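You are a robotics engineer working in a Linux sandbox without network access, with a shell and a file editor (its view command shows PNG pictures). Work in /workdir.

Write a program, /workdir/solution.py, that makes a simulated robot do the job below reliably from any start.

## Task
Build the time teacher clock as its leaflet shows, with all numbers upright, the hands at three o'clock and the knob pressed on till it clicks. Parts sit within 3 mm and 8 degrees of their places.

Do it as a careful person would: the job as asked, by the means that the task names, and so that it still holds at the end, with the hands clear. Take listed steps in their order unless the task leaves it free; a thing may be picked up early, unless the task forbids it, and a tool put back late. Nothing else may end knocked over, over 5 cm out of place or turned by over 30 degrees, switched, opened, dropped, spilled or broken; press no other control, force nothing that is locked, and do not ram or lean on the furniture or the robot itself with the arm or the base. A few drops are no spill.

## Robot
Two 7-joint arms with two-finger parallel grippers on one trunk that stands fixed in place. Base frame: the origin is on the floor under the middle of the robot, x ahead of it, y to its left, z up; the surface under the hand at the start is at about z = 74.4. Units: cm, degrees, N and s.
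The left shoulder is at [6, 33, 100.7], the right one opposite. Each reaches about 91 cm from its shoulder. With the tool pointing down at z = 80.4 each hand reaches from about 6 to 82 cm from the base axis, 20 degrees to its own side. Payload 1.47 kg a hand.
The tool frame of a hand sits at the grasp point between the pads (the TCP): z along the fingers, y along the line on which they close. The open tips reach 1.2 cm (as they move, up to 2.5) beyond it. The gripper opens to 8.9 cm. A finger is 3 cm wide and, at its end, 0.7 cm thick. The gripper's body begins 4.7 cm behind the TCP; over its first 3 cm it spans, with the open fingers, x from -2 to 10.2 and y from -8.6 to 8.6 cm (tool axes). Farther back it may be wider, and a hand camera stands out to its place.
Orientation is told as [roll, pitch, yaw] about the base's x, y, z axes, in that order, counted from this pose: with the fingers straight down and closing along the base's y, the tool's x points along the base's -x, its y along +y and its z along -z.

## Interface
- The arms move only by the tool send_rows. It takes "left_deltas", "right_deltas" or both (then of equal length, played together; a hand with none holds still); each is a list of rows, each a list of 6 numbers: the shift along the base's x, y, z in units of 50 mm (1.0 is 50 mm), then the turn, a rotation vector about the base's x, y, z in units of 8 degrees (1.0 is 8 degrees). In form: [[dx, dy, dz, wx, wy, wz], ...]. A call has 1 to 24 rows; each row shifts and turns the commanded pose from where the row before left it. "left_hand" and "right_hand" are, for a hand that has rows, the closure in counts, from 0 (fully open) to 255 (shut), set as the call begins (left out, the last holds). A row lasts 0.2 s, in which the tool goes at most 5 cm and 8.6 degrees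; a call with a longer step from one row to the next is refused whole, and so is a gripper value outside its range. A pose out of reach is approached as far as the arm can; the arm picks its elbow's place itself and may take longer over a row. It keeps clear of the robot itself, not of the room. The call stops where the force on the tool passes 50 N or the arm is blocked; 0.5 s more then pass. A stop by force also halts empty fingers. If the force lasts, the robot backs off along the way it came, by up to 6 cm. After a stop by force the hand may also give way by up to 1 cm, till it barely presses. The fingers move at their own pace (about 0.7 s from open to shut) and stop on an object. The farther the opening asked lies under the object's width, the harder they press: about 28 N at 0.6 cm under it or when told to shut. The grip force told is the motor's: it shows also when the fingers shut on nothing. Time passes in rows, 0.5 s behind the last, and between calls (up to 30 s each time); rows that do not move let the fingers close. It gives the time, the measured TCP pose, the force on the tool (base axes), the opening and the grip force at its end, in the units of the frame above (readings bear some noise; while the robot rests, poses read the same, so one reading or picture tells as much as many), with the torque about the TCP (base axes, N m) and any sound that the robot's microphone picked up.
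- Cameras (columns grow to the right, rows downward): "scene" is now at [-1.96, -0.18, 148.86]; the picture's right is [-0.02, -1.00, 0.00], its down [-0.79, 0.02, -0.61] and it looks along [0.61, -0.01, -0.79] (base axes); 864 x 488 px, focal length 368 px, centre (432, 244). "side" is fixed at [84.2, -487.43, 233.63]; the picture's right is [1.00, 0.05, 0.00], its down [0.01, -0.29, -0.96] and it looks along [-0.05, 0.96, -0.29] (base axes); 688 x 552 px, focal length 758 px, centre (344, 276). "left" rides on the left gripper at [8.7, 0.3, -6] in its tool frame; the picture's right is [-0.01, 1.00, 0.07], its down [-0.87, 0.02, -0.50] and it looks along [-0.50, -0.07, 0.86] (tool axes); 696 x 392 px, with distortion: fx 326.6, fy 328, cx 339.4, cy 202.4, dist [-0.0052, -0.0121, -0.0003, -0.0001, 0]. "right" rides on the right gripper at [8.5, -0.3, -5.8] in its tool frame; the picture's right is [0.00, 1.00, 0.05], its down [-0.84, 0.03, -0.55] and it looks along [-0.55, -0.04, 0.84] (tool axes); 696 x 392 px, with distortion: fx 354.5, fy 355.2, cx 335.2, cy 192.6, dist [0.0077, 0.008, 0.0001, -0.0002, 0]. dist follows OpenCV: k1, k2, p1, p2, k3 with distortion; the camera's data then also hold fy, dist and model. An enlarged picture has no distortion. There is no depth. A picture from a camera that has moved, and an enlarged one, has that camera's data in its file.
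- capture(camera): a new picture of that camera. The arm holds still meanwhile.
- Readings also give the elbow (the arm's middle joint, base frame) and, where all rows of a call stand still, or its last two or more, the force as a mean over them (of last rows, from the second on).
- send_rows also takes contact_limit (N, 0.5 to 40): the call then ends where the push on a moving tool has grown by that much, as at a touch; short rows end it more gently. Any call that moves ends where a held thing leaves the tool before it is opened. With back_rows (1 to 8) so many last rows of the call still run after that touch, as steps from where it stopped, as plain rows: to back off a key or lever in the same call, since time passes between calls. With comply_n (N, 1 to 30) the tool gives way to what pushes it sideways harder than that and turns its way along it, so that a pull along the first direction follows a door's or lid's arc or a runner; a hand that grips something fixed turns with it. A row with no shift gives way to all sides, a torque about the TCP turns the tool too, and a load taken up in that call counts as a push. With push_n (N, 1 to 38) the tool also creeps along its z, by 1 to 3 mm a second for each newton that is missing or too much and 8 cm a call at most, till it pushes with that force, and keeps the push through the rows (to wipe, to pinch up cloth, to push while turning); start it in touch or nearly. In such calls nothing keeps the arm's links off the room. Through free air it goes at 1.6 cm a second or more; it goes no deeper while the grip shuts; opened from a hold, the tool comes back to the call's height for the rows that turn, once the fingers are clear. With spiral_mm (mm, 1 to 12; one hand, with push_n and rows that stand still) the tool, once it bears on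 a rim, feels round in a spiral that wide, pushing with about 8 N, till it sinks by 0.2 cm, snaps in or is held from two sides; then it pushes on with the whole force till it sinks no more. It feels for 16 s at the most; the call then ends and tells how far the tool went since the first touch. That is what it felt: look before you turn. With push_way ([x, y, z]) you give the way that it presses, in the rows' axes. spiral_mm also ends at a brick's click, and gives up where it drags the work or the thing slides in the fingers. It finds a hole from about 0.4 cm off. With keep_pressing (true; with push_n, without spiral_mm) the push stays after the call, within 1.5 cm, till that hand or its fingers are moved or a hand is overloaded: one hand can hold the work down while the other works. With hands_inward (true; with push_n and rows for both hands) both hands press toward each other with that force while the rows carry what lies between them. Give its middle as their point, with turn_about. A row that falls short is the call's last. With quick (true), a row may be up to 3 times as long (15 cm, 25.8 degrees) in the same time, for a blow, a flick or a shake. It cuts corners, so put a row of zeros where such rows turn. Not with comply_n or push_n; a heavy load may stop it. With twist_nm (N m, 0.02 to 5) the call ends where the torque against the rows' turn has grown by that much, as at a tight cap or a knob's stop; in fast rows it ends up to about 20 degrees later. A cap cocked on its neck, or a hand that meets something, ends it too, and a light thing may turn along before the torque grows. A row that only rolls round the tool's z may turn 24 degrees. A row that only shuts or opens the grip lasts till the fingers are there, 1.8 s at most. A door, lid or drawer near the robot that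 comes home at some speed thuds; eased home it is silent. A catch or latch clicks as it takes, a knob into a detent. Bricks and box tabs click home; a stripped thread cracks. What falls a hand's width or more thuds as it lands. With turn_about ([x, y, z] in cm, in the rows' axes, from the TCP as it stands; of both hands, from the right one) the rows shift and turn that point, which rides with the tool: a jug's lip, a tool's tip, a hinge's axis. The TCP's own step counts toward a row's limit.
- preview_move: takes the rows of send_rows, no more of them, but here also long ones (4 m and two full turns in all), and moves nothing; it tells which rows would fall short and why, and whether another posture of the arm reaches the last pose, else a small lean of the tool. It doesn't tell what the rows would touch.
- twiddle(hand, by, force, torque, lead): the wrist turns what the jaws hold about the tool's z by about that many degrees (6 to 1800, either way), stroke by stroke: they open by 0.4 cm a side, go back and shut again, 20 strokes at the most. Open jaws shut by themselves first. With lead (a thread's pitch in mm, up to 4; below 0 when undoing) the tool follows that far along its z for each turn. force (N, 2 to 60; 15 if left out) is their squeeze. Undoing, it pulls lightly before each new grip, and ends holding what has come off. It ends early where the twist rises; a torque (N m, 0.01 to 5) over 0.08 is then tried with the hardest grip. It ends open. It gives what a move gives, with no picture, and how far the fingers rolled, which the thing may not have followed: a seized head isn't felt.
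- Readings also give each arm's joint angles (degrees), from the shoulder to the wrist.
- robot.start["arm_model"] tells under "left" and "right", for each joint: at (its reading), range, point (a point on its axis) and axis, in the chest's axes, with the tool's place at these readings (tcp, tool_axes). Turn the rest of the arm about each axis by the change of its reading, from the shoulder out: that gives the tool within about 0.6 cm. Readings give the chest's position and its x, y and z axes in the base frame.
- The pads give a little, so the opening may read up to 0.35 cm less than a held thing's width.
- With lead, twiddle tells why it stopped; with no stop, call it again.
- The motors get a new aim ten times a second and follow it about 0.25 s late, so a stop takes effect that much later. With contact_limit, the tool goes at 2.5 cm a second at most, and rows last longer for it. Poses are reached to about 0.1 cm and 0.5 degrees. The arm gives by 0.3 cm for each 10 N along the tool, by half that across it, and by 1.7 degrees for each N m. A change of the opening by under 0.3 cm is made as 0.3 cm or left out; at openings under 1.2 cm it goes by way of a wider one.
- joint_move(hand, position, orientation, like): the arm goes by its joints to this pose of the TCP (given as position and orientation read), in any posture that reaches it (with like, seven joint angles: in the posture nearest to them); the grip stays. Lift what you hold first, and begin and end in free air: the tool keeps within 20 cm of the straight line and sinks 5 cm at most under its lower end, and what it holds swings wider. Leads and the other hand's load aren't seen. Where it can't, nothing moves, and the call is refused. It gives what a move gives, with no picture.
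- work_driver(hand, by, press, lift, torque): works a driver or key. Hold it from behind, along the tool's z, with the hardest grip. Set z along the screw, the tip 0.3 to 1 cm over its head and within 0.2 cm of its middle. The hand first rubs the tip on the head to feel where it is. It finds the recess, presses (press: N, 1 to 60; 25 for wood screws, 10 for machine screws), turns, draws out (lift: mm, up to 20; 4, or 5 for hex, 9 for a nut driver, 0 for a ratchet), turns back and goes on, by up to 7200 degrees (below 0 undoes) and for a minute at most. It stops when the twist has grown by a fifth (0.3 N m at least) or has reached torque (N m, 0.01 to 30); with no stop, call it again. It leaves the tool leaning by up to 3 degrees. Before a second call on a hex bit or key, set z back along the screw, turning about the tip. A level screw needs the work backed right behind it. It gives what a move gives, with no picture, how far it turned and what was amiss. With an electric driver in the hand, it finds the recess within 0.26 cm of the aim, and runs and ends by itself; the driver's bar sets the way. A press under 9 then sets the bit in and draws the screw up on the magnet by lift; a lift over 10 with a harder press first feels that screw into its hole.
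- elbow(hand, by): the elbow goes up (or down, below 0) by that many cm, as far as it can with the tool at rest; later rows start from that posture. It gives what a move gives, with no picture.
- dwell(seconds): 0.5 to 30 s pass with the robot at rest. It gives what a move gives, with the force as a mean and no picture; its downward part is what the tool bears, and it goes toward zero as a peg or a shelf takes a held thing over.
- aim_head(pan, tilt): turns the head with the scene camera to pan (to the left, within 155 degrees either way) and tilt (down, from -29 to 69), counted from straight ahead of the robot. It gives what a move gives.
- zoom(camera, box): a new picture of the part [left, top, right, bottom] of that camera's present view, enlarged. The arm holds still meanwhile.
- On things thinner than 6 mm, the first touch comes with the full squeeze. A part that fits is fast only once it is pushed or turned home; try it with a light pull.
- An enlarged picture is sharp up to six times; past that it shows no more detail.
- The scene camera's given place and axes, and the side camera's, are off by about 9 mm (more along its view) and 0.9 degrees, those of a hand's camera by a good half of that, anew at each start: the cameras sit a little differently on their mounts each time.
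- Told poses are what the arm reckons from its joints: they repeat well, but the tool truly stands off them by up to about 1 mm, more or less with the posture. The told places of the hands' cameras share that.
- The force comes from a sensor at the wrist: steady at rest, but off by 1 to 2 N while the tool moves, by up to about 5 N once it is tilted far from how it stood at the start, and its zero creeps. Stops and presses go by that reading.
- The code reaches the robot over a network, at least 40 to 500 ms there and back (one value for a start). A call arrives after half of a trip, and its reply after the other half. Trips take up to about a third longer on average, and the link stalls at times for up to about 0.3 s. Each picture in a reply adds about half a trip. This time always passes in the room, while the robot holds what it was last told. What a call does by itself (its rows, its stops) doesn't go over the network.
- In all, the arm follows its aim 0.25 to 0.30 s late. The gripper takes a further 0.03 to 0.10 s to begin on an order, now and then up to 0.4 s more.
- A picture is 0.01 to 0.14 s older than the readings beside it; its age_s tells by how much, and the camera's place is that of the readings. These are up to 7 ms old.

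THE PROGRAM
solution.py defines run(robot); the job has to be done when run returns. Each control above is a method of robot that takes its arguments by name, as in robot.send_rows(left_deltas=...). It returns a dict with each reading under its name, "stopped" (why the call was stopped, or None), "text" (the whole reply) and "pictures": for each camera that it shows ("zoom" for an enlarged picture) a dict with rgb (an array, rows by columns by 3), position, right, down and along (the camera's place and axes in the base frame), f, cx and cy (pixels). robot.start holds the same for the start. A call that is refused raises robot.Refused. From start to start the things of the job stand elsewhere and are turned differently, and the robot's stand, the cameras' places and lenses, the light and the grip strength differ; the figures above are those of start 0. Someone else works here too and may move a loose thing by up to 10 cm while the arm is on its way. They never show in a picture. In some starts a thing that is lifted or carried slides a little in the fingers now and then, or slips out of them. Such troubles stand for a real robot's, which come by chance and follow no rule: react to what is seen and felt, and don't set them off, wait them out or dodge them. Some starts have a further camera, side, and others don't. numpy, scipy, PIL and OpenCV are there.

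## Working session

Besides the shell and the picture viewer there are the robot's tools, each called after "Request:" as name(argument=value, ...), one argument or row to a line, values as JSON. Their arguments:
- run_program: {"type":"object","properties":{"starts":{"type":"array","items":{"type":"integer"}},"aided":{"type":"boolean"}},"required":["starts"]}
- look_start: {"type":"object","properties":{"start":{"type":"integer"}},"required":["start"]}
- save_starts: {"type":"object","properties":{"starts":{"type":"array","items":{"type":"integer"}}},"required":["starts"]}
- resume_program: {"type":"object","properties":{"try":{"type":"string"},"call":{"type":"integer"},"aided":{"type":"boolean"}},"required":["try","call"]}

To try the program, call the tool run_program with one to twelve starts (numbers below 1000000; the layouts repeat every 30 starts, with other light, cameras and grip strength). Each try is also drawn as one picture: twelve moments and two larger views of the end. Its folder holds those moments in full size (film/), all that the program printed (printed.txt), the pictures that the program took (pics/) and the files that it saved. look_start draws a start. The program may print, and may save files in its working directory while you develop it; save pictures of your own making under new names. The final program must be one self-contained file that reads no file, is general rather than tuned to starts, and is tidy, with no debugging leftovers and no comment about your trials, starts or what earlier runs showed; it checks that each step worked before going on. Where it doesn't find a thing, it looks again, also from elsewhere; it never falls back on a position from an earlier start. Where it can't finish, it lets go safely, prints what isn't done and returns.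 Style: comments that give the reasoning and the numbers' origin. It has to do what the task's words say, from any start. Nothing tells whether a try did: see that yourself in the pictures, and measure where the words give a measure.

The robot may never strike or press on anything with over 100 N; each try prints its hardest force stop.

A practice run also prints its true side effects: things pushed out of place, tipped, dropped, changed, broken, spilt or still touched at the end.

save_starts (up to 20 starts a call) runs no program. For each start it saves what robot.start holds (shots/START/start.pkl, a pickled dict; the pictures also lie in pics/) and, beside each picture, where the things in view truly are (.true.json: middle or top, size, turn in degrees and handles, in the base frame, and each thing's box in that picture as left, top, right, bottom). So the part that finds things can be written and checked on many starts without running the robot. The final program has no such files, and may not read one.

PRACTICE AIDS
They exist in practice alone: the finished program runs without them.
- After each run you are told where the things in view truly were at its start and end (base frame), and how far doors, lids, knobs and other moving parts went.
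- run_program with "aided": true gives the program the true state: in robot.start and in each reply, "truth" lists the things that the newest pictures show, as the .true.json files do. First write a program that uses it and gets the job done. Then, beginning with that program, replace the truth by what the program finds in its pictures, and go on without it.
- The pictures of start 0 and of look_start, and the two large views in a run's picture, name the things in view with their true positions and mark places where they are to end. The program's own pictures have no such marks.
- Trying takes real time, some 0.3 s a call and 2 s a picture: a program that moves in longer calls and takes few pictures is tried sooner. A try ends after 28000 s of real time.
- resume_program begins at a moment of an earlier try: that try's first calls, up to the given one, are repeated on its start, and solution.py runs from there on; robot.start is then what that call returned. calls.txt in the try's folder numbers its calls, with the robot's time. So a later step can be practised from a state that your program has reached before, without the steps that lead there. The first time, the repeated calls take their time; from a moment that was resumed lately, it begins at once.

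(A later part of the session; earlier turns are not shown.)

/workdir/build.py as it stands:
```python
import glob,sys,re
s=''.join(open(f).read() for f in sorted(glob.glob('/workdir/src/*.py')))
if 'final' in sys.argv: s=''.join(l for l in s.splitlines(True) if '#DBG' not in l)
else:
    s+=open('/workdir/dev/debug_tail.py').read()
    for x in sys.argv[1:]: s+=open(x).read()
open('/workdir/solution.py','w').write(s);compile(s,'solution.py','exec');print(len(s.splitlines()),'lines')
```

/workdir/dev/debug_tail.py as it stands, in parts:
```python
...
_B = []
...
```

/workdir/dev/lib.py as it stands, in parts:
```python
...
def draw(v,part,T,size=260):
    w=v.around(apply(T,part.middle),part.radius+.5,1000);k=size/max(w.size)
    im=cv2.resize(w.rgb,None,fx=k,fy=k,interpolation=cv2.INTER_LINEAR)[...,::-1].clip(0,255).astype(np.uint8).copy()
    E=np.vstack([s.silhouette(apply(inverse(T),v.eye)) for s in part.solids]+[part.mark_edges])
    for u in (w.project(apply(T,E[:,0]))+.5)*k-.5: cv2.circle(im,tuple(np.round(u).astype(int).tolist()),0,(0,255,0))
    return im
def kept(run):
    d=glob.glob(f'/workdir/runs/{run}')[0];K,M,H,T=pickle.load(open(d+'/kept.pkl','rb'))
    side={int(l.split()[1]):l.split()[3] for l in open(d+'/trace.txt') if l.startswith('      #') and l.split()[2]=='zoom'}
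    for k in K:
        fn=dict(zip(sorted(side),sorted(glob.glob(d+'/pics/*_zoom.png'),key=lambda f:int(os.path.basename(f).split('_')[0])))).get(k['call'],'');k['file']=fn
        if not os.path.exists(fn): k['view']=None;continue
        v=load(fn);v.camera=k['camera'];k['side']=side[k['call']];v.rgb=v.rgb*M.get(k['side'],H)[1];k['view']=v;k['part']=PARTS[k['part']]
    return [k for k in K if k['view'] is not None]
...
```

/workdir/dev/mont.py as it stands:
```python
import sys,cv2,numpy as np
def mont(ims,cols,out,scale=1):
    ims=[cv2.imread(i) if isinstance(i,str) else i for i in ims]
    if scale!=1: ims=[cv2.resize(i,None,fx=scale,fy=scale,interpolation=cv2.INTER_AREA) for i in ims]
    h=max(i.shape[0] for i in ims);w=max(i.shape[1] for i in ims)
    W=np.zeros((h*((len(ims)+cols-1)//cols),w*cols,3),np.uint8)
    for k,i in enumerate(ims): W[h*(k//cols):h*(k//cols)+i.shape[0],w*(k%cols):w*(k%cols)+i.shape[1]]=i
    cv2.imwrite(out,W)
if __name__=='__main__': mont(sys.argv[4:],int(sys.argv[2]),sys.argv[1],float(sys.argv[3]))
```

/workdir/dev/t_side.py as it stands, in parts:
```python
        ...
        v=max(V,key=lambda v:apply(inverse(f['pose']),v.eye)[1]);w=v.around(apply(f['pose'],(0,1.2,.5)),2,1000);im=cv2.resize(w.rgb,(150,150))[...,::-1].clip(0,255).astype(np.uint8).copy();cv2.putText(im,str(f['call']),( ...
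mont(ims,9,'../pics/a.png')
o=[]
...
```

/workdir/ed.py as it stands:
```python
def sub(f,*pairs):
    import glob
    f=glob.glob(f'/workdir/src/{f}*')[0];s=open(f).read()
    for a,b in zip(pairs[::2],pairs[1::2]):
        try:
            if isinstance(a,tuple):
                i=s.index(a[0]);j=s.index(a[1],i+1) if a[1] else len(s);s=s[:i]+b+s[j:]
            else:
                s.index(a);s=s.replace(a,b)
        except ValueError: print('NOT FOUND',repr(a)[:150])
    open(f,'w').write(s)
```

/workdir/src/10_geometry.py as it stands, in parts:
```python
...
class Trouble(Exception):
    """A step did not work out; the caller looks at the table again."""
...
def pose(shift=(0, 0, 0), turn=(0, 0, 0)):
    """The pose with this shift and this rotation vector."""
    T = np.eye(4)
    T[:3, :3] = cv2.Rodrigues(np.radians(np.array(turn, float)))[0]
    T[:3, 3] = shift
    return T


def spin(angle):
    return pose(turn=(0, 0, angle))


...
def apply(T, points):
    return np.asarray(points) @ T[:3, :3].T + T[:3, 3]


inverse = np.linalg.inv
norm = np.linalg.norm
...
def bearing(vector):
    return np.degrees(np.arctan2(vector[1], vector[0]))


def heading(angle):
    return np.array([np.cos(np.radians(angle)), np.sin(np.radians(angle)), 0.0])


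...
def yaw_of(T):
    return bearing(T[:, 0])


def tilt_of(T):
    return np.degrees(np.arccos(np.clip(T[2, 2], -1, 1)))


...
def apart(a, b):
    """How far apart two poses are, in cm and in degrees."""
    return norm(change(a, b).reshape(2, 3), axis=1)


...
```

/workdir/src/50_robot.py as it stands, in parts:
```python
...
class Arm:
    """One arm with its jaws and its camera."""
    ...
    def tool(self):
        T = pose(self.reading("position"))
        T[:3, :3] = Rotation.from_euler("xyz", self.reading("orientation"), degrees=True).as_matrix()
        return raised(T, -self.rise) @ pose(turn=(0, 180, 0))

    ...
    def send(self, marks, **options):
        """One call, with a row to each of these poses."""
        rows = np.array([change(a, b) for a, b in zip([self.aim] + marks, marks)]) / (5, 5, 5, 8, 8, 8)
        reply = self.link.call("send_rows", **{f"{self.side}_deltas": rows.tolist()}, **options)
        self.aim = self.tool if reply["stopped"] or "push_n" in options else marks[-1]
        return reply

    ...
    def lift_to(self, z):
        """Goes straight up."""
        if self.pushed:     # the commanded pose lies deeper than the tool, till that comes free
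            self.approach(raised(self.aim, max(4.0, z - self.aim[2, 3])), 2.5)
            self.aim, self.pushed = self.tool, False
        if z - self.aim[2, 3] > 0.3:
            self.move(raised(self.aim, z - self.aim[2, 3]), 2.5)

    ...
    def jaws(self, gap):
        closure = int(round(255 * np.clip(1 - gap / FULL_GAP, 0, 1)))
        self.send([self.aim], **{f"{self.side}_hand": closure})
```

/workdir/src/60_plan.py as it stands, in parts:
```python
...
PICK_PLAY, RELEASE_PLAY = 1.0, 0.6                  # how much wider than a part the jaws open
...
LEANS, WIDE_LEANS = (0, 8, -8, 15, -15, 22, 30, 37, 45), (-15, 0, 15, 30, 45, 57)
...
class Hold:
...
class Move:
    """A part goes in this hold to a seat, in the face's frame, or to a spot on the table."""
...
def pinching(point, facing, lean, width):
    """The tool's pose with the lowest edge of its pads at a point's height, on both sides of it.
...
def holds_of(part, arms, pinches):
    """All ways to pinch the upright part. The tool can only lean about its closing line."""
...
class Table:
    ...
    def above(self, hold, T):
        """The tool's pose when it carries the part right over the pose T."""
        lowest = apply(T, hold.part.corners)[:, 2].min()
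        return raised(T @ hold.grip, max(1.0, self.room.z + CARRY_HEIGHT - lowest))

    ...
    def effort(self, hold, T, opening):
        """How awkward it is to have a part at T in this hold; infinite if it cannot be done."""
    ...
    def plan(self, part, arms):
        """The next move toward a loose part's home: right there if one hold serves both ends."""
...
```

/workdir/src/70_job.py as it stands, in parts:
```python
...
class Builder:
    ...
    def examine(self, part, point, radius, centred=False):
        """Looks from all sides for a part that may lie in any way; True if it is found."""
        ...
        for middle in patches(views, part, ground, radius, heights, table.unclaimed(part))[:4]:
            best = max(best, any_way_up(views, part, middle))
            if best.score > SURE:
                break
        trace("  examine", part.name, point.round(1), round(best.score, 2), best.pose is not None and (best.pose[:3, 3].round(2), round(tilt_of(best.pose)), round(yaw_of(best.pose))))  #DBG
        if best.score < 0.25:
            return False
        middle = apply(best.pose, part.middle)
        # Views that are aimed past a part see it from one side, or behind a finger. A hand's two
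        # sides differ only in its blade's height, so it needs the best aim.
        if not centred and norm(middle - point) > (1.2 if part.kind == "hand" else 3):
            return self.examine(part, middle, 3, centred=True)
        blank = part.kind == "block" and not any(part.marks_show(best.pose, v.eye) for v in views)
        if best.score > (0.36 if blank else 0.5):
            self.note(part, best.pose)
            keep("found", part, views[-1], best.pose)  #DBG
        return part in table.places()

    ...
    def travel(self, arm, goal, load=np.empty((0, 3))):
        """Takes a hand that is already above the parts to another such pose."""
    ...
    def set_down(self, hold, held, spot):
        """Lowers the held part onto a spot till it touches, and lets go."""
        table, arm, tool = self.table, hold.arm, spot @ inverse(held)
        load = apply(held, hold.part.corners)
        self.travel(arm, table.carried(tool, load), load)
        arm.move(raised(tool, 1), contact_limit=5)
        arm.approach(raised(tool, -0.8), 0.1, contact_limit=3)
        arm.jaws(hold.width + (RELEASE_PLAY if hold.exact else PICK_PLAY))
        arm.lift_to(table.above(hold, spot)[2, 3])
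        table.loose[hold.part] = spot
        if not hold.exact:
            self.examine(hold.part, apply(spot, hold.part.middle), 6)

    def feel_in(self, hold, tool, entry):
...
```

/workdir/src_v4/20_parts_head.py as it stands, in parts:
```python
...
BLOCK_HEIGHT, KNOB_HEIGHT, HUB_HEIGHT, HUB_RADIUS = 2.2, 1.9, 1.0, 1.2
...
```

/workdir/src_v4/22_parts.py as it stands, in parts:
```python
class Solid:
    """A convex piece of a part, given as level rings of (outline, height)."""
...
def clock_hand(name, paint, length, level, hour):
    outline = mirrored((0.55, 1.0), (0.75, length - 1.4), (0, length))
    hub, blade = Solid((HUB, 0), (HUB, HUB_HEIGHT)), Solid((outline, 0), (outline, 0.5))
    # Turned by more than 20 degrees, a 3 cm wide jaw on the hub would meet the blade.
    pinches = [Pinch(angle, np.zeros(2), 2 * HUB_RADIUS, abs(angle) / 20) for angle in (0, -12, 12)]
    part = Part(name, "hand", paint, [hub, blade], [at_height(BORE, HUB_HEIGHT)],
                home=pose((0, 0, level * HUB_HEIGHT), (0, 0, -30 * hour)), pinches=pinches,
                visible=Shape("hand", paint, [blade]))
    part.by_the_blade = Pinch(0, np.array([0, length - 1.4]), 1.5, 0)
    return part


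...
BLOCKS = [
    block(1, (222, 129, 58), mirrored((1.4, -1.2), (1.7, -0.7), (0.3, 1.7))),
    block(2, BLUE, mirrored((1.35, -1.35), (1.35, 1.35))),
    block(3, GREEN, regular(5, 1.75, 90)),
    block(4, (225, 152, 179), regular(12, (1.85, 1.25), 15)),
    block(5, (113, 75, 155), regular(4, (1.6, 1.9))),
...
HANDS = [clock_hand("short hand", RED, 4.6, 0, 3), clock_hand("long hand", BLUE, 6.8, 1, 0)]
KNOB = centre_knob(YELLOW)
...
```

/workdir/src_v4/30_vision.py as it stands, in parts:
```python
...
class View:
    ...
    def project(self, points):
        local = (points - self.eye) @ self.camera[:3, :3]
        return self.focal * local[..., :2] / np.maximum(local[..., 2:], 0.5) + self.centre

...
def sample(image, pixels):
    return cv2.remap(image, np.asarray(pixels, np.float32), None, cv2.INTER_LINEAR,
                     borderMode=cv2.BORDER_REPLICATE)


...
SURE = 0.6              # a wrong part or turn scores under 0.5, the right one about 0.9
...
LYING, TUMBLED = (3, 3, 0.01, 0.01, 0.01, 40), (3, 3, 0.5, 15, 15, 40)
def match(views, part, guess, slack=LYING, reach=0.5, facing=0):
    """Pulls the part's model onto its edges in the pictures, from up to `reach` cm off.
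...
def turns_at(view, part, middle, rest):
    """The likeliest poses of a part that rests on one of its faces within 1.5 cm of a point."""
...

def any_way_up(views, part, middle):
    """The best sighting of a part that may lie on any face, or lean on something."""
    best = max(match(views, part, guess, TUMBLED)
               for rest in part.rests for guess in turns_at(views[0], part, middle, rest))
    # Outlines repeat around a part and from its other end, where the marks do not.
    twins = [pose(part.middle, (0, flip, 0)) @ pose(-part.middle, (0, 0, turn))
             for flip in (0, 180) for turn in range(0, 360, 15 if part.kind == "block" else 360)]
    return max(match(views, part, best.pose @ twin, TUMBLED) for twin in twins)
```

View /workdir/pics/a.png

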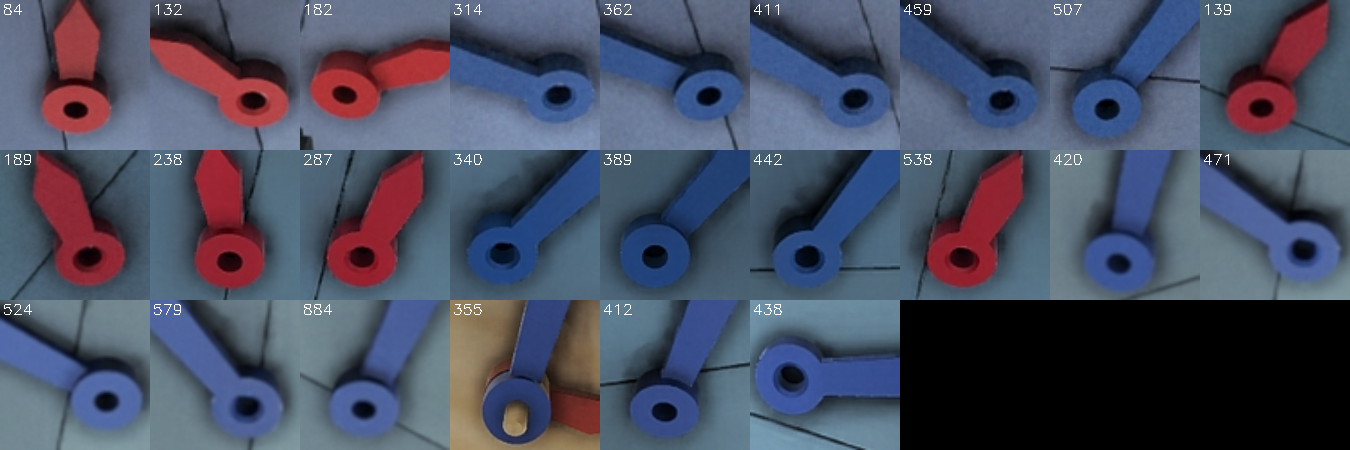

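```bash
cd /workdir; cat > dev/t_tmp.py <<'EOF'
from lib import *
R={}
for d in sorted(glob.glob('../runs/019*')+glob.glob('../runs/02[12]*')):
    for k in kept(d.split('/')[-1]):
        P=k['part']
        if P.kind=='hand' and k['tag'] in('pick','jaws','home') and tilt_of(k['pose'])<5 and k['side']!='scene':
            s=match([k['view']],P.visible if k['tag']=='home' else P,k['pose']).score
            R.setdefault((P.name,k['tag']),[]).append(s)
for k,v in sorted(R.items()): print(k,len(v),np.percentile(v,[0,10,25,50,90]).round(2))
EOF
cd dev; python3 t_tmp.py; cd ..; cat > /tmp/e.py <<'EOF'
from ed import sub
sub('22','Solid((outline, 0), (outline, 0.5))','Solid((outline, 0), (outline, 0.6))')
sub('30',
('def any_way_up',None),
'''def shows_step(views, T):
    """Whether a clock hand shows its upper side, on which the hub stands proud of the blade.

    That step darkens the joint by 12 % or more; on the flush underside it is 5 % at most.
    """
    y, x = np.meshgrid(np.arange(0.65, 1.6, 0.05), np.linspace(-0.25, 0.25, 7))
    strip = apply(T, np.dstack([x, y, np.full(x.shape, HUB_HEIGHT * (T[2, 2] > 0))]))
    lines = np.array([sample(view.rgb, view.project(strip)).mean((0, 2)) + 1 for view in views])
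    return np.median(lines[:, y[0] > 1].min(1) / lines[:, y[0] < 0.92].mean(1)) < 0.915


def any_way_up(views, part, middle):
    """The best sighting of a part that may lie on any face, or lean on something."""
    best = max(match(views, part, guess, TUMBLED)
               for rest in part.rests for guess in turns_at(views[0], part, middle, rest))
    # Outlines repeat around a part and from its other end, where the marks do not.
    twins = [best.pose @ pose(part.middle, (0, flip, 0)) @ pose(-part.middle, (0, 0, turn))
             for flip in (0, 180) for turn in range(0, 360, 15 if part.kind == "block" else 360)]
    if part.kind == "hand" and abs(best.pose[2, 2]) > 0.7:
        twins = [T for T in twins if (T[2, 2] > 0) == shows_step(views, best.pose)]
    return max(match(views, part, twin, TUMBLED) for twin in twins)


''')
sub('70',
('        # Views that are aimed past','            return self.examine(part, middle, 3, c'),
'''        if not centred and norm(middle - point) > 2.5:  # it was at the rim, or behind a finger
''',
'''            self.examine(hold.part, apply(spot, hold.part.middle), 6)
''','''            self.examine(hold.part, np.r_[apply(spot, hold.part.middle)[:2], table.room.z + 1], 8)
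''')
EOF
PYTHONPATH=. python3 /tmp/e.py; cd dev; python3 t_tmp.py
```

```text
('long hand', 'home') 44 [0.   0.   0.32 0.82 0.97]
('long hand', 'jaws') 23 [0.36 0.52 0.67 0.72 0.82]
('long hand', 'pick') 24 [0.84 0.89 0.9  0.92 0.94]
('short hand', 'home') 26 [0.1  0.45 0.67 0.74 0.96]
('short hand', 'jaws') 22 [0.45 0.57 0.69 0.74 0.81]
('short hand', 'pick') 24 [0.81 0.83 0.87 0.9  0.94]
('long hand', 'home') 44 [0.   0.   0.25 0.82 0.96]
('long hand', 'jaws') 23 [0.35 0.5  0.68 0.72 0.83]
('long hand', 'pick') 24 [0.84 0.88 0.89 0.91 0.94]
('short hand', 'home') 26 [0.09 0.46 0.65 0.72 0.92]
('short hand', 'jaws') 22 [0.43 0.56 0.68 0.74 0.82]
('short hand', 'pick') 24 [0.82 0.84 0.87 0.91 0.93]
```

```bash
cd /workdir; cat > dev/t_tmp.py <<'EOF'
from lib import *
R=[];Q=[]
for d in sorted(glob.glob('../runs/019*')+glob.glob('../runs/02[12]*')):
    for k in kept(d.split('/')[-1]):
        P=k['part']
        if k['tag'] in('jaws','pick') and tilt_of(k['pose'])<10:
            s=match([k['view']],P,k['pose'],(.01,)*6).score
            im=draw(k['view'],P,k['pose'],260);cv2.putText(im,f"{d[8:]} {k['call']} {s:.2f}",(2,14),0,.45,(255,255,255))
            (R if k['tag']=='jaws' else Q).append((s,im))
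R.sort(key=lambda r:r[0]);Q.sort(key=lambda r:r[0]);print(len(R),len(Q))
mont([r[1] for r in R[:10]+Q[:5]],5,'../pics/a.png')
EOF
cd dev; python3 t_tmp.py
```

```text
344 389
```

View /workdir/pics/a.png

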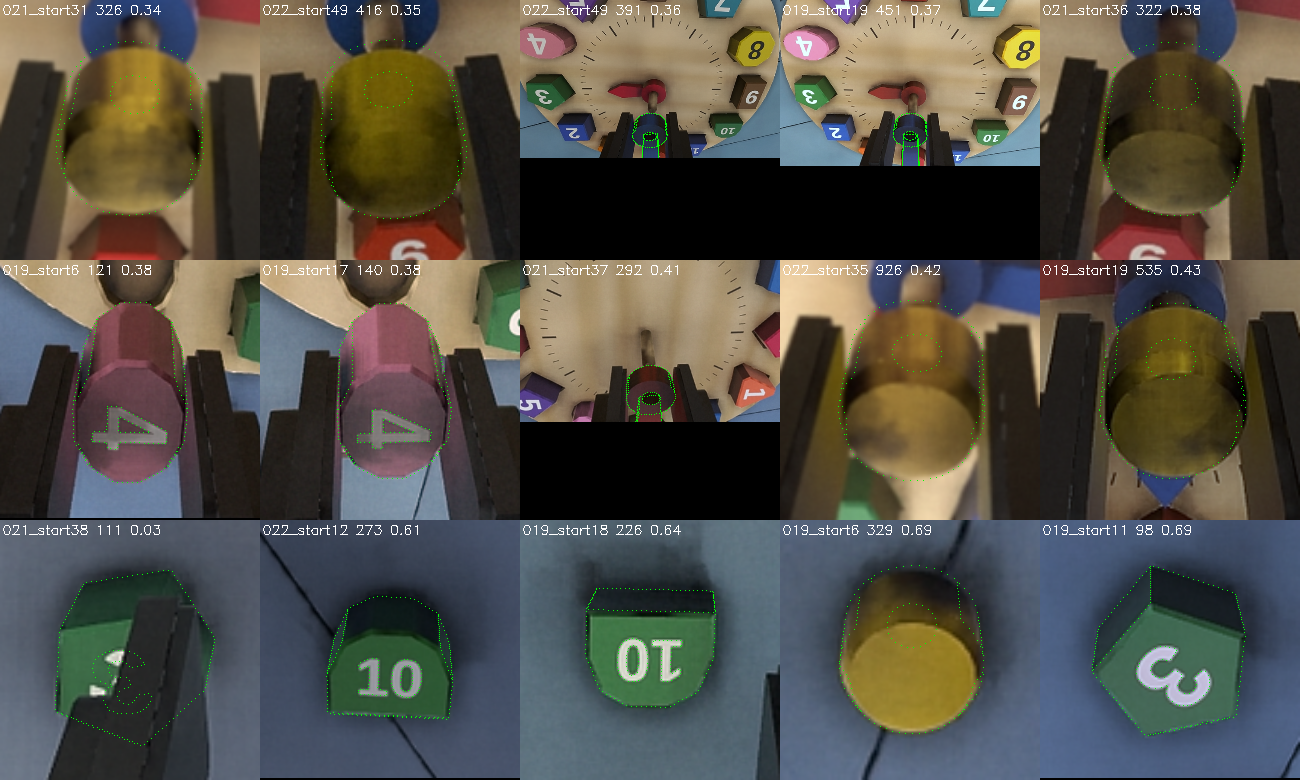

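```bash
cd /workdir; cat > /tmp/e.py <<'EOF'
from ed import sub
sub('30',
('def shows_step','    y, x = np.meshgrid(np.arange(0.65'),
'''def step_shade(views, T):
    """How much darker a clock hand is at the joint of hub and blade, on the side that is up.

    On its upper side the hub stands proud, which gives 0.12 or more; the flush one, under 0.06.
    """
''',
'return np.median(lines[:, y[0] > 1].min(1) / lines[:, y[0] < 0.92].mean(1)) < 0.915',
'return 1 - np.median(lines[:, y[0] > 1].min(1) / lines[:, y[0] < 0.92].mean(1))',
'== shows_step(views, best.pose)]','== (step_shade(views, best.pose) > 0.085)]')
sub('70',
'''        if seen.score < (SURE if upright else 0.2):
            raise Trouble(f"the {part.name} is not where it was")
''','''        unmoved = (apart(expected, seen.pose) < (0.6, 12)).all()    # two sightings back each other
        if seen.score < (0.2 if not upright else 0.45 if unmoved else SURE):
            raise Trouble(f"the {part.name} is not where it was")
        if upright and part.kind == "hand" and step_shade([view], seen.pose) < 0.06:
            self.table.loose[part] = seen.pose @ pose((0, 0, HUB_HEIGHT), (0, 180, 0))
            raise Trouble(f"the {part.name} lies upside down")
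''',
'''        if max(seen, pitched).score < 0.35:
''','''        if max(seen, pitched).score < 0.22:     # the jaws' shade and the picture's rim cost much
''',
('    def set_hand(self','    def set_hands'),
'''    def guide(self, holds, way, play):
        """Leads a part through these poses between jaws with this much play, if there is room."""
        table, opening = self.table, max(play, PICK_PLAY)
        move = min(Move(hold.cost + max(table.effort(hold, T, opening) for T in way), hold)
                   for hold in holds)
        if move.cost == np.inf:
            return False
        hold, arm = move.hold, move.hold.arm
        self.travel(arm, table.above(hold, way[0]))
        arm.jaws(hold.width + opening)
        arm.move(way[0] @ hold.grip, contact_limit=5)
        arm.jaws(hold.width + play)
        arm.send([T @ hold.grip for T in way[1:]], contact_limit=8)
        arm.jaws(hold.width + opening)
        arm.lift_to(table.above(hold, way[-1])[2, 3] + 4)
        return True

    def topple(self, part):
        """Pushes a hand that stands on its edge over onto its underside, at the hub's top."""
        T = self.table.loose[part]
        top, way = apply(T, part.middle) + (0, 0, HUB_RADIUS - 0.5), bearing(-T[:, 2])
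        holds = [Hold(arm, part, HUB_HEIGHT, inverse(T) @ pinching(top, way + side, lean, 4),
                      abs(lean) / 25) for arm in self.arms for side in (90, -90) for lean in LEANS]
        pushed = self.guide(holds, [pose(by * heading(way)) @ T for by in (0, 1.6, 3.2)], 3)
        if pushed:
            self.examine(part, top + 1.7 * heading(way) - (0, 0, HUB_RADIUS), 6)
        return pushed

    def set_hand(self, part):
        """Swings a hand that sits turned on the pin to its hour."""
        home, turn = self.table.face @ part.home, yaw_of(inverse(part.home) @ self.table.fitted[part])
        arc = [home @ spin(angle) for angle in np.linspace(turn, 0, 2 + int(abs(turn) / 8))]
        if not self.guide(holds_of(part, self.arms, [part.by_the_blade]), arc, 0.1):
            raise Trouble(f"the fingers cannot swing the {part.name}")

''',
'''                break
            move = table.plan(''','''                break
            if part.kind == "hand" and abs(table.loose[part][2, 0]) > 0.95 and self.topple(part):
                continue
            move = table.plan(''')
EOF
PYTHONPATH=. python3 /tmp/e.py
cat > dev/x3.py <<'EOF'
# practice only: let go of some parts on the way, to exercise the recovery code
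_fit=Builder.fit;_glide=Arm.glide;_S={}
def _f(self,part):
    if not _S:
        rng=np.random.default_rng(int(abs(self.table.face[0,3])*1e4));_S.update(rng=rng,todo=set(HANDS+[KNOB]+[BLOCKS[i] for i in rng.choice(np.arange(5,12),2,replace=False)]))
    _S['part']=part;_fit(self,part)
def _g(self,path):
    if _S['part'] in _S['todo']:
        _S['todo'].discard(_S['part']);f=_B[0].table.face[:2,3];r=_S['rng'].uniform(0,16)
        n=next((i for i,T in enumerate(path) if norm(T[:2,3]-f)<r),len(path)-1-int(_S['rng'].integers(0,4)))
        _glide(self,path[:n+1]);self.send([self.aim,pose(1.2*heading(_S['rng'].uniform(0,360)))@self.aim],**{self.side+"_hand":0})
        raise Trouble(f"TEST DROP r={norm(self.tool[:2,3]-f):.1f}")
    _glide(self,path)
Builder.fit=_f;Arm.glide=_g
EOF
python3 build.py dev/x3.py
```

```text
2064 lines
```

Request:
run_program(
  starts=[40,41,43,44,45,47],
  aided=true,
)

```text
start 40: the program ran to its end; ended at 1714 s after 1111 calls; force stops 0; side effects: none; picture: runs/023_start40/film.png
truly, at the start (base frame, cm): wooden clock face middle [61.1, 3.6, 76.5], turned -89.0 degrees; number one block middle [46.0, 16.9, 75.0], turned 129.0 degrees; number two block middle [58.6, -22.6, 75.0], turned 169.0 degrees; number three block middle [44.1, 30.7, 75.0], turned 25.0 degrees; number four block middle [67.2, -27.0, 75.0], turned 17.0 degrees; number five block middle [55.1, 31.0, 75.0], turned 55.0 degrees; number six block middle [69.9, 18.7, 75.0], turned -155.0 degrees; number seven block middle [56.7, 42.4, 75.0], turned -72.0 degrees; number eight block middle [51.5, -15.4, 75.0], turned 144.0 degrees; number nine block middle [55.0, -31.3, 75.0], turned -46.0 degrees; number ten block middle [64.8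, 31.0, 75.0], turned -155.0 degrees; number eleven block middle [80.7, 23.0, 75.0], turned 127.0 degrees; number twelve block middle [72.9, 32.6, 75.0], turned 8.0 degrees; short clock hand middle [58.1, -38.3, 74.4], turned 106.0 degrees; long clock hand middle [51.8, 49.1, 74.4], turned 1.0 degrees; centre knob middle [72.5, -20.3, 74.9], turned -136.0 degrees
truly, at the end (base frame, cm): wooden clock face middle [61.1, 3.6, 76.5], turned -89.0 degrees; number one block middle [69.9, -1.2, 76.2], turned -89.0 degrees; number two block middle [66.1, -4.8, 76.2], turned -89.0 degrees; number three block middle [61.4, -6.2, 76.2], turned -89.0 degrees; number four block middle [56.4, -5.0, 76.2], turned -89.0 degrees; number five block middle [52.7, -1.5, 76.2], turned -89.0 degrees; number six block middle [51.4, 3.5, 76.2], turned -89.0 degrees; number seven block middle [52.5, 8.4, 76.2], turned -89.0 degrees; number eight block middle [56.1, 12.0, 76.2], turned -89.0 degrees; number nine block middle [60.9, 13.4, 76.2], turned -89.0 degrees; number ten block middle [65.9, 12.2, 76.2], turned -90.0 degrees; number eleven block middle [69.6, 8.7, 76.2], turned -89.0 degrees; number twelve block middle [70.7, 3.7, 76.2], turned -89.0 degrees; short clock hand middle [61.2, 1.9, 76.4], turned -179.0 degrees; long clock hand middle [63.9, 3.7, 77.4], turned -89.0 degrees; centre knob middle [61.1, 3.6, 78.9], turned 88.0 degrees
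The clock is built: all parts are seen in their places and the knob has clicked.
cpu 245 calls 1111

start 41: the program ran to its end; ended at 1354 s after 877 calls; force stops 0; side effects: none; picture: runs/023_start41/film.png
truly, at the start (base frame, cm): wooden clock face middle [66.1, -8.0, 77.5], turned -98.0 degrees; number one block middle [76.8, -31.1, 76.0], turned -127.0 degrees; number two block middle [79.4, -44.2, 76.0], turned 5.0 degrees; number three block middle [46.7, 19.8, 76.0], turned -105.0 degrees; number four block middle [48.2, -37.2, 76.0], turned 49.0 degrees; number five block middle [42.8, 7.6, 76.0], turned -25.0 degrees; number six block middle [70.0, 31.2, 76.0], turned -60.0 degrees; number seven block middle [44.8, -6.9, 76.0], turned 162.0 degrees; number eight block middle [76.5, 29.6, 76.0], turned 116.0 degrees; number nine block middle [51.0, 12.8, 76.0], turned -172.0 degrees; number ten block middle [81.1, -35.6, 76.0], turned -94.0 degrees; number eleven block middle [53.9, -29.4, 76.0], turned 64.0 degrees; number twelve block middle [61.1, 14.2, 76.0], turned 177.0 degrees; short clock hand middle [54.2, 22.7, 75.4], turned 118.0 degrees; long clock hand middle [68.0, -25.3, 75.4], turned 61.0 degrees; centre knob middle [63.2, 17.9, 75.8], turned -24.0 degrees
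truly, at the end (base frame, cm): wooden clock face middle [66.1, -8.0, 77.5], turned -98.0 degrees; number one block middle [74.1, -14.2, 77.2], turned -98.0 degrees; number two block middle [69.7, -17.1, 77.2], turned -99.0 degrees; number three block middle [64.9, -17.8, 77.2], turned -99.0 degrees; number four block middle [60.0, -15.6, 77.2], turned -99.0 degrees; number five block middle [56.9, -11.6, 77.2], turned -98.0 degrees; number six block middle [56.4, -6.5, 77.2], turned -99.0 degrees; number seven block middle [58.4, -1.9, 77.2], turned -98.0 degrees; number eight block middle [62.5, 1.1, 77.2], turned -98.0 degrees; number nine block middle [67.5, 1.7, 77.2], turned -98.0 degrees; number ten block middle [72.2, -0.3, 77.2], turned -98.0 degrees; number eleven block middle [75.2, -4.4, 77.2], turned -99.0 degrees; number twelve block middle [75.6, -9.4, 77.2], turned -99.0 degrees; short clock hand middle [65.9, -9.7, 77.4], turned 172.0 degrees; long clock hand middle [68.8, -8.4, 78.3], turned -98.0 degrees; centre knob middle [66.1, -8.0, 79.9], turned -42.0 degrees
The clock is built: all parts are seen in their places and the knob has clicked.
cpu 128 calls 877

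start 43: the program ran to its end; ended at 1557 s after 1029 calls; force stops 0; side effects: none; picture: runs/023_start43/film.png
truly, at the start (base frame, cm): wooden clock face middle [66.9, 10.8, 77.5], turned -89.0 degrees; number one block middle [58.7, 32.1, 76.0], turned -108.0 degrees; number two block middle [45.3, 18.3, 76.0], turned -100.0 degrees; number three block middle [75.4, -12.2, 76.0], turned -140.0 degrees; number four block middle [57.6, -8.4, 76.0], turned 159.0 degrees; number five block middle [85.9, -16.1, 76.0], turned -60.0 degrees; number six block middle [46.6, 28.4, 76.0], turned -47.0 degrees; number seven block middle [46.9, 1.4, 76.0], turned -122.0 degrees; number eight block middle [53.7, -16.8, 76.0], turned -72.0 degrees; number nine block middle [46.7, 42.2, 76.0], turned 155.0 degrees; number ten block middle [78.9, 44.1, 76.0], turned -28.0 degrees; number eleven block middle [64.5, -12.3, 76.0], turned -103.0 degrees; number twelve block middle [69.5, -19.3, 76.0], turned -21.0 degrees; short clock hand middle [51.0, -30.6, 75.4], turned -176.0 degrees; long clock hand middle [67.5, 49.7, 75.4], turned -93.0 degrees; centre knob middle [65.7, 33.5, 75.8], turned -144.0 degrees
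truly, at the end (base frame, cm): wooden clock face middle [66.9, 10.8, 77.5], turned -89.0 degrees; number one block middle [75.8, 6.0, 77.2], turned -89.0 degrees; number two block middle [72.0, 2.4, 77.2], turned -89.0 degrees; number three block middle [67.3, 1.0, 77.2], turned -89.0 degrees; number four block middle [62.3, 2.2, 77.2], turned -89.0 degrees; number five block middle [58.6, 5.7, 77.2], turned -89.0 degrees; number six block middle [57.2, 10.6, 77.2], turned -89.0 degrees; number seven block middle [58.4, 15.5, 77.2], turned -89.0 degrees; number eight block middle [61.9, 19.2, 77.2], turned -88.0 degrees; number nine block middle [66.8, 20.6, 77.2], turned -90.0 degrees; number ten block middle [71.8, 19.3, 77.2], turned -89.0 degrees; number eleven block middle [75.4, 15.8, 77.2], turned -89.0 degrees; number twelve block middle [76.5, 11.0, 77.2], turned -89.0 degrees; short clock hand middle [67.0, 9.0, 77.4], turned -179.0 degrees; long clock hand middle [69.7, 10.8, 78.3], turned -89.0 degrees; centre knob middle [66.9, 10.8, 79.9], turned 67.0 degrees
The clock is built: all parts are seen in their places and the knob has clicked.
cpu 188 calls 1029

start 44: the program ran to its end; ended at 1598 s after 855 calls; force stops 0; side effects: none; picture: runs/023_start44/film.png
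truly, at the start (base frame, cm): wooden clock face middle [62.1, 2.1, 76.7], turned -77.0 degrees; number one block middle [50.4, 19.6, 75.2], turned -115.0 degrees; number two block middle [42.9, 32.0, 75.2], turned -15.0 degrees; number three block middle [54.3, -29.7, 75.2], turned 103.0 degrees; number four block middle [46.9, -15.4, 75.2], turned -117.0 degrees; number five block middle [55.8, 34.3, 75.2], turned -50.0 degrees; number six block middle [58.3, -19.9, 75.2], turned 10.0 degrees; number seven block middle [45.1, -37.3, 75.2], turned 111.0 degrees; number eight block middle [72.3, -12.8, 75.2], turned -70.0 degrees; number nine block middle [78.1, -19.3, 75.2], turned 33.0 degrees; number ten block middle [63.6, 41.1, 75.2], turned 105.0 degrees; number eleven block middle [41.0, 14.2, 75.2], turned 5.0 degrees; number twelve block middle [51.7, 29.4, 75.2], turned 78.0 degrees; short clock hand middle [53.4, 46.4, 74.6], turned -155.0 degrees; long clock hand middle [73.2, -23.4, 74.6], turned 158.0 degrees; centre knob middle [77.0, 25.3, 75.1], turned 88.0 degrees
truly, at the end (base frame, cm): wooden clock face middle [62.1, 2.1, 76.7], turned -77.0 degrees; number one block middle [71.7, -0.6, 76.4], turned -77.0 degrees; number two block middle [68.8, -5.0, 76.4], turned -77.0 degrees; number three block middle [64.5, -7.3, 76.4], turned -77.0 degrees; number four block middle [59.3, -7.3, 76.4], turned -77.0 degrees; number five block middle [54.9, -4.7, 76.4], turned -77.0 degrees; number six block middle [52.6, -0.1, 76.4], turned -77.0 degrees; number seven block middle [52.7, 5.0, 76.4], turned -77.0 degrees; number eight block middle [55.3, 9.2, 76.4], turned -77.0 degrees; number nine block middle [59.8, 11.6, 76.4], turned -77.0 degrees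; number ten block middle [65.0, 11.5, 76.4], turned -77.0 degrees; number eleven block middle [69.2, 8.8, 76.4], turned -77.0 degrees; number twelve block middle [71.4, 4.3, 76.4], turned -76.0 degrees; short clock hand middle [62.5, 0.4, 76.6], turned -166.0 degrees; long clock hand middle [64.7, 2.8, 77.6], turned -76.0 degrees; centre knob middle [62.1, 2.1, 79.1], turned 11.0 degrees
The clock is built: all parts are seen in their places and the knob has clicked.
cpu 170 calls 855

start 45: the program ran to its end; ended at 1609 s after 935 calls; force stops 0; side effects: none; picture: runs/023_start45/film.png
truly, at the start (base frame, cm): wooden clock face middle [56.2, -5.2, 75.6], turned -90.0 degrees; number one block middle [47.5, 28.2, 74.1], turned 41.0 degrees; number two block middle [44.2, -38.6, 74.1], turned -132.0 degrees; number three block middle [60.7, -23.6, 74.1], turned -116.0 degrees; number four block middle [56.8, 19.6, 74.1], turned -172.0 degrees; number five block middle [70.6, 15.6, 74.1], turned 116.0 degrees; number six block middle [65.1, 35.1, 74.1], turned 88.0 degrees; number seven block middle [51.7, -37.8, 74.1], turned -160.0 degrees; number eight block middle [55.3, 30.3, 74.1], turned 103.0 degrees; number nine block middle [79.5, 24.5, 74.1], turned 78.0 degrees; number ten block middle [63.8, -34.9, 74.1], turned -47.0 degrees; number eleven block middle [53.2, 13.4, 74.1], turned -28.0 degrees; number twelve block middle [39.7, -27.6, 74.1], turned 144.0 degrees; short clock hand middle [34.2, 3.7, 73.5], turned 81.0 degrees; long clock hand middle [68.0, -54.0, 73.5], turned -59.0 degrees; centre knob middle [85.4, -33.2, 74.0], turned 1.0 degrees
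truly, at the end (base frame, cm): wooden clock face middle [56.2, -5.3, 75.6], turned -90.0 degrees; number one block middle [65.0, -10.2, 75.3], turned -91.0 degrees; number two block middle [61.1, -13.7, 75.3], turned -91.0 degrees; number three block middle [56.2, -15.1, 75.3], turned -90.0 degrees; number four block middle [51.3, -13.7, 75.3], turned -91.0 degrees; number five block middle [47.8, -10.1, 75.3], turned -90.0 degrees; number six block middle [46.4, -5.1, 75.3], turned -91.0 degrees; number seven block middle [47.8, -0.3, 75.3], turned -90.0 degrees; number eight block middle [51.4, 3.3, 75.3], turned -91.0 degrees; number nine block middle [56.3, 4.5, 75.3], turned -91.0 degrees; number ten block middle [61.2, 3.3, 75.3], turned -90.0 degrees; number eleven block middle [64.8, -0.4, 75.3], turned -91.0 degrees; number twelve block middle [65.9, -5.3, 75.3], turned -90.0 degrees; short clock hand middle [56.2, -7.0, 75.5], turned 180.0 degrees; long clock hand middle [59.0, -5.3, 76.5], turned -90.0 degrees; centre knob middle [56.2, -5.3, 78.0], turned -71.0 degrees
The clock is built: all parts are seen in their places and the knob has clicked.
cpu 196 calls 935

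start 47: the program ran to its end; ended at 2347 s after 1439 calls; force stops 0; side effects: none; picture: runs/023_start47/film.png
truly, at the start (base frame, cm): wooden clock face middle [63.7, 5.8, 76.1], turned -77.0 degrees; number one block middle [57.9, -21.0, 74.6], turned 74.0 degrees; number two block middle [53.9, 19.7, 74.6], turned 102.0 degrees; number three block middle [74.6, -13.7, 74.6], turned 7.0 degrees; number four block middle [56.3, 36.8, 74.6], turned 87.0 degrees; number five block middle [60.9, 28.3, 74.6], turned -161.0 degrees; number six block middle [56.2, -16.8, 74.6], turned -144.0 degrees; number seven block middle [37.9, -21.4, 74.6], turned 15.0 degrees; number eight block middle [70.1, -26.1, 74.6], turned -30.0 degrees; number nine block middle [61.9, -12.0, 74.6], turned 106.0 degrees; number ten block middle [42.8, 10.9, 74.6], turned 40.0 degrees; number eleven block middle [65.9, 22.6, 74.6], turned 109.0 degrees; number twelve block middle [46.2, 25.8, 74.6], turned -111.0 degrees; short clock hand middle [42.0, 34.4, 74.0], turned 79.0 degrees; long clock hand middle [67.5, -38.7, 74.0], turned -134.0 degrees; centre knob middle [36.7, 4.6, 74.4], turned -17.0 degrees
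truly, at the end (base frame, cm): wooden clock face middle [63.7, 5.8, 76.1], turned -77.0 degrees; number one block middle [73.3, 3.0, 75.8], turned -77.0 degrees; number two block middle [70.4, -1.3, 75.8], turned -77.0 degrees; number three block middle [66.1, -3.8, 75.8], turned -77.0 degrees; number four block middle [60.8, -3.6, 75.8], turned -77.0 degrees; number five block middle [56.6, -0.9, 75.8], turned -77.0 degrees; number six block middle [54.1, 3.5, 75.8], turned -77.0 degrees; number seven block middle [54.3, 8.6, 75.8], turned -77.0 degrees; number eight block middle [49.9, 27.2, 75.0], turned -81.0 degrees; number nine block middle [61.9, -12.0, 74.6], turned 106.0 degrees; number ten block middle [42.8, 10.9, 74.6], turned 40.0 degrees; number eleven block middle [65.9, 22.6, 74.6], turned 109.0 degrees; number twelve block middle [46.2, 25.8, 74.6], turned -111.0 degrees; short clock hand middle [42.0, 34.4, 74.0], turned 79.0 degrees; long clock hand middle [67.5, -38.7, 74.0], turned -134.0 degrees; centre knob middle [36.7, 4.6, 74.4], turned -17.0 degrees
Not finished: the number 8 block is nowhere to be seen. Not in place: number 8 block, number 9 block, number 10 block, number 11 block, number 12 block, short hand, long hand, centre knob. The knob has not clicked.
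cpu 576 calls 1439
```

```bash
cd /workdir; python3 build.py; python3 dev/sum.py '023_start47' | grep -v " face " | cut -c1-130 | sed -n 1,45p
```

```text
2050 lines
== 023_start47
#160 4: jaws .41 [-. -.05 -.06 .01 -.01 -.01]
#205 6: TROUBLE the right arm was stopped in row 1 (right hand): the held thing left the tool; the commanded pose is now the measu
#222 6: survey 6 [61.9 -12. 73.6] -62 .4
#259 7: TROUBLE the left arm was stopped in row 1 (left hand): the held thing left the tool; the commanded pose is now the measure
#276 7: survey 7 [65.9 22.4 73.6] 4 .11
#306 8: TROUBLE TEST DROP r=4.9
#322 8: survey 8 [82.7 21.7 73.6] -69 .23
#338 8: examine 8 [64.3 -.2 75.6] .89 (([65.63, .17, 75.58]), 1, -58)
#349 8: TROUBLE the right arm was stopped in row 3 (right hand): the held thing left the tool; the commanded pose is now the measu
#365 8: survey 8 [82.6 21.7 73.6] -66 .21
#381 8: examine 8 [55.7 13. 75.6] .78 (([57.56, 12.27, 76.14]), 68, -107)
#381 8: plan right lean -15 cost .77 [46. -3.] ('RESCUE', '8', 4)
#390 8: TROUBLE the right arm was stopped in row 3 (right hand): the held thing left the tool; the commanded pose is now the measu
#406 8: survey 8 [82.6 21.7 73.6] -66 .22
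#422 8: examine 8 [50.3 27.2 75.6] .41 (([51. , 27.44, 75.08]), 90, -80)
#438 8: examine 8 [48.7 25.4 75.6] .42 (([51. , 27.47, 75.11]), 91, -80)
#454 8: examine 8 [52. 18. 74.6] .36 (([51.02, 27.44, 75.09]), 90, -80)
#470 8: examine 8 [49.9 27.3 75.1] .4 (([51.02, 27.44, 75.08]), 90, -81)
#487 8: examine 8 [52. . 74.6] .17 (([54.96, -3.65, 75.29]), 89, 133)
#504 8: examine 8 [70. 18. 74.6] .19 (([72.5 , 8.13, 76.49]), 102, -125)
#521 8: examine 8 [70. . 74.6] .16 (([74.95, 2.26, 75.45]), 91, -78)
#538 8: examine 8 [34. 18. 74.6] .1 (([37.32, 5.72, 75.02]), 89, 145)
#554 8: examine 8 [52. 36. 74.6] .37 (([50.97, 27.46, 75.01]), 89, -80)
#570 8: examine 8 [49.9 27.3 75.] .35 (([51.02, 27.44, 75.08]), 90, -81)
#587 8: examine 8 [34. . 74.6] .19 (([37.26, 5.6 , 73.76]), 90, -174)
#604 8: examine 8 [70. 36. 74.6] .18 (([68.86, 21.62, 77.91]), 90, 101)
#621 8: examine 8 [52. -18. 74.6] .22 (([62.85, -7.33, 74.16]), 41, 158)
#638 8: examine 8 [34. 36. 74.6] .14 (([48.27, 27.53, 78.66]), 125, 3)
#655 8: examine 8 [70. -18. 74.6] .19 (([63.1 , -5.65, 75.61]), 138, 89)
#672 8: examine 8 [34. -18. 74.6] .16 (([27.63, -29.13, 73.85]), 56, 10)
#689 8: examine 8 [88. 36. 74.6] .2 (([81.54, 22.61, 76.89]), 95, -88)
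#706 8: examine 8 [52. 54. 74.6] .0 False
#723 8: examine 8 [70. 54. 74.6] .0 False
#742 8: examine 8 [88. -18. 74.6] .0 False
#760 8: examine 8 [34. 54. 74.6] .0 False
#778 8: examine 8 [52. -36. 74.6] .0 False
#794 8: examine 8 [70. -36. 74.6] .0 False
#808 8: examine 8 [88. 54. 74.6] .1 (([99.81, 49.07, 73.33]), 47, -119)
#825 8: examine 8 [34. -36. 74.6] .0 False
#842 8: examine 8 [88. -36. 74.6] .0 False
#842 8: examine 8 [106. -18. 74.6] .0 False
#859 8: examine 8 [52. -54. 74.6] .11 (([45.87, -59.75, 77.99]), 90, -123)
#875 8: examine 8 [70. -54. 74.6] .0 False
#875 8: examine 8 [106. -36. 74.6] .0 False
```

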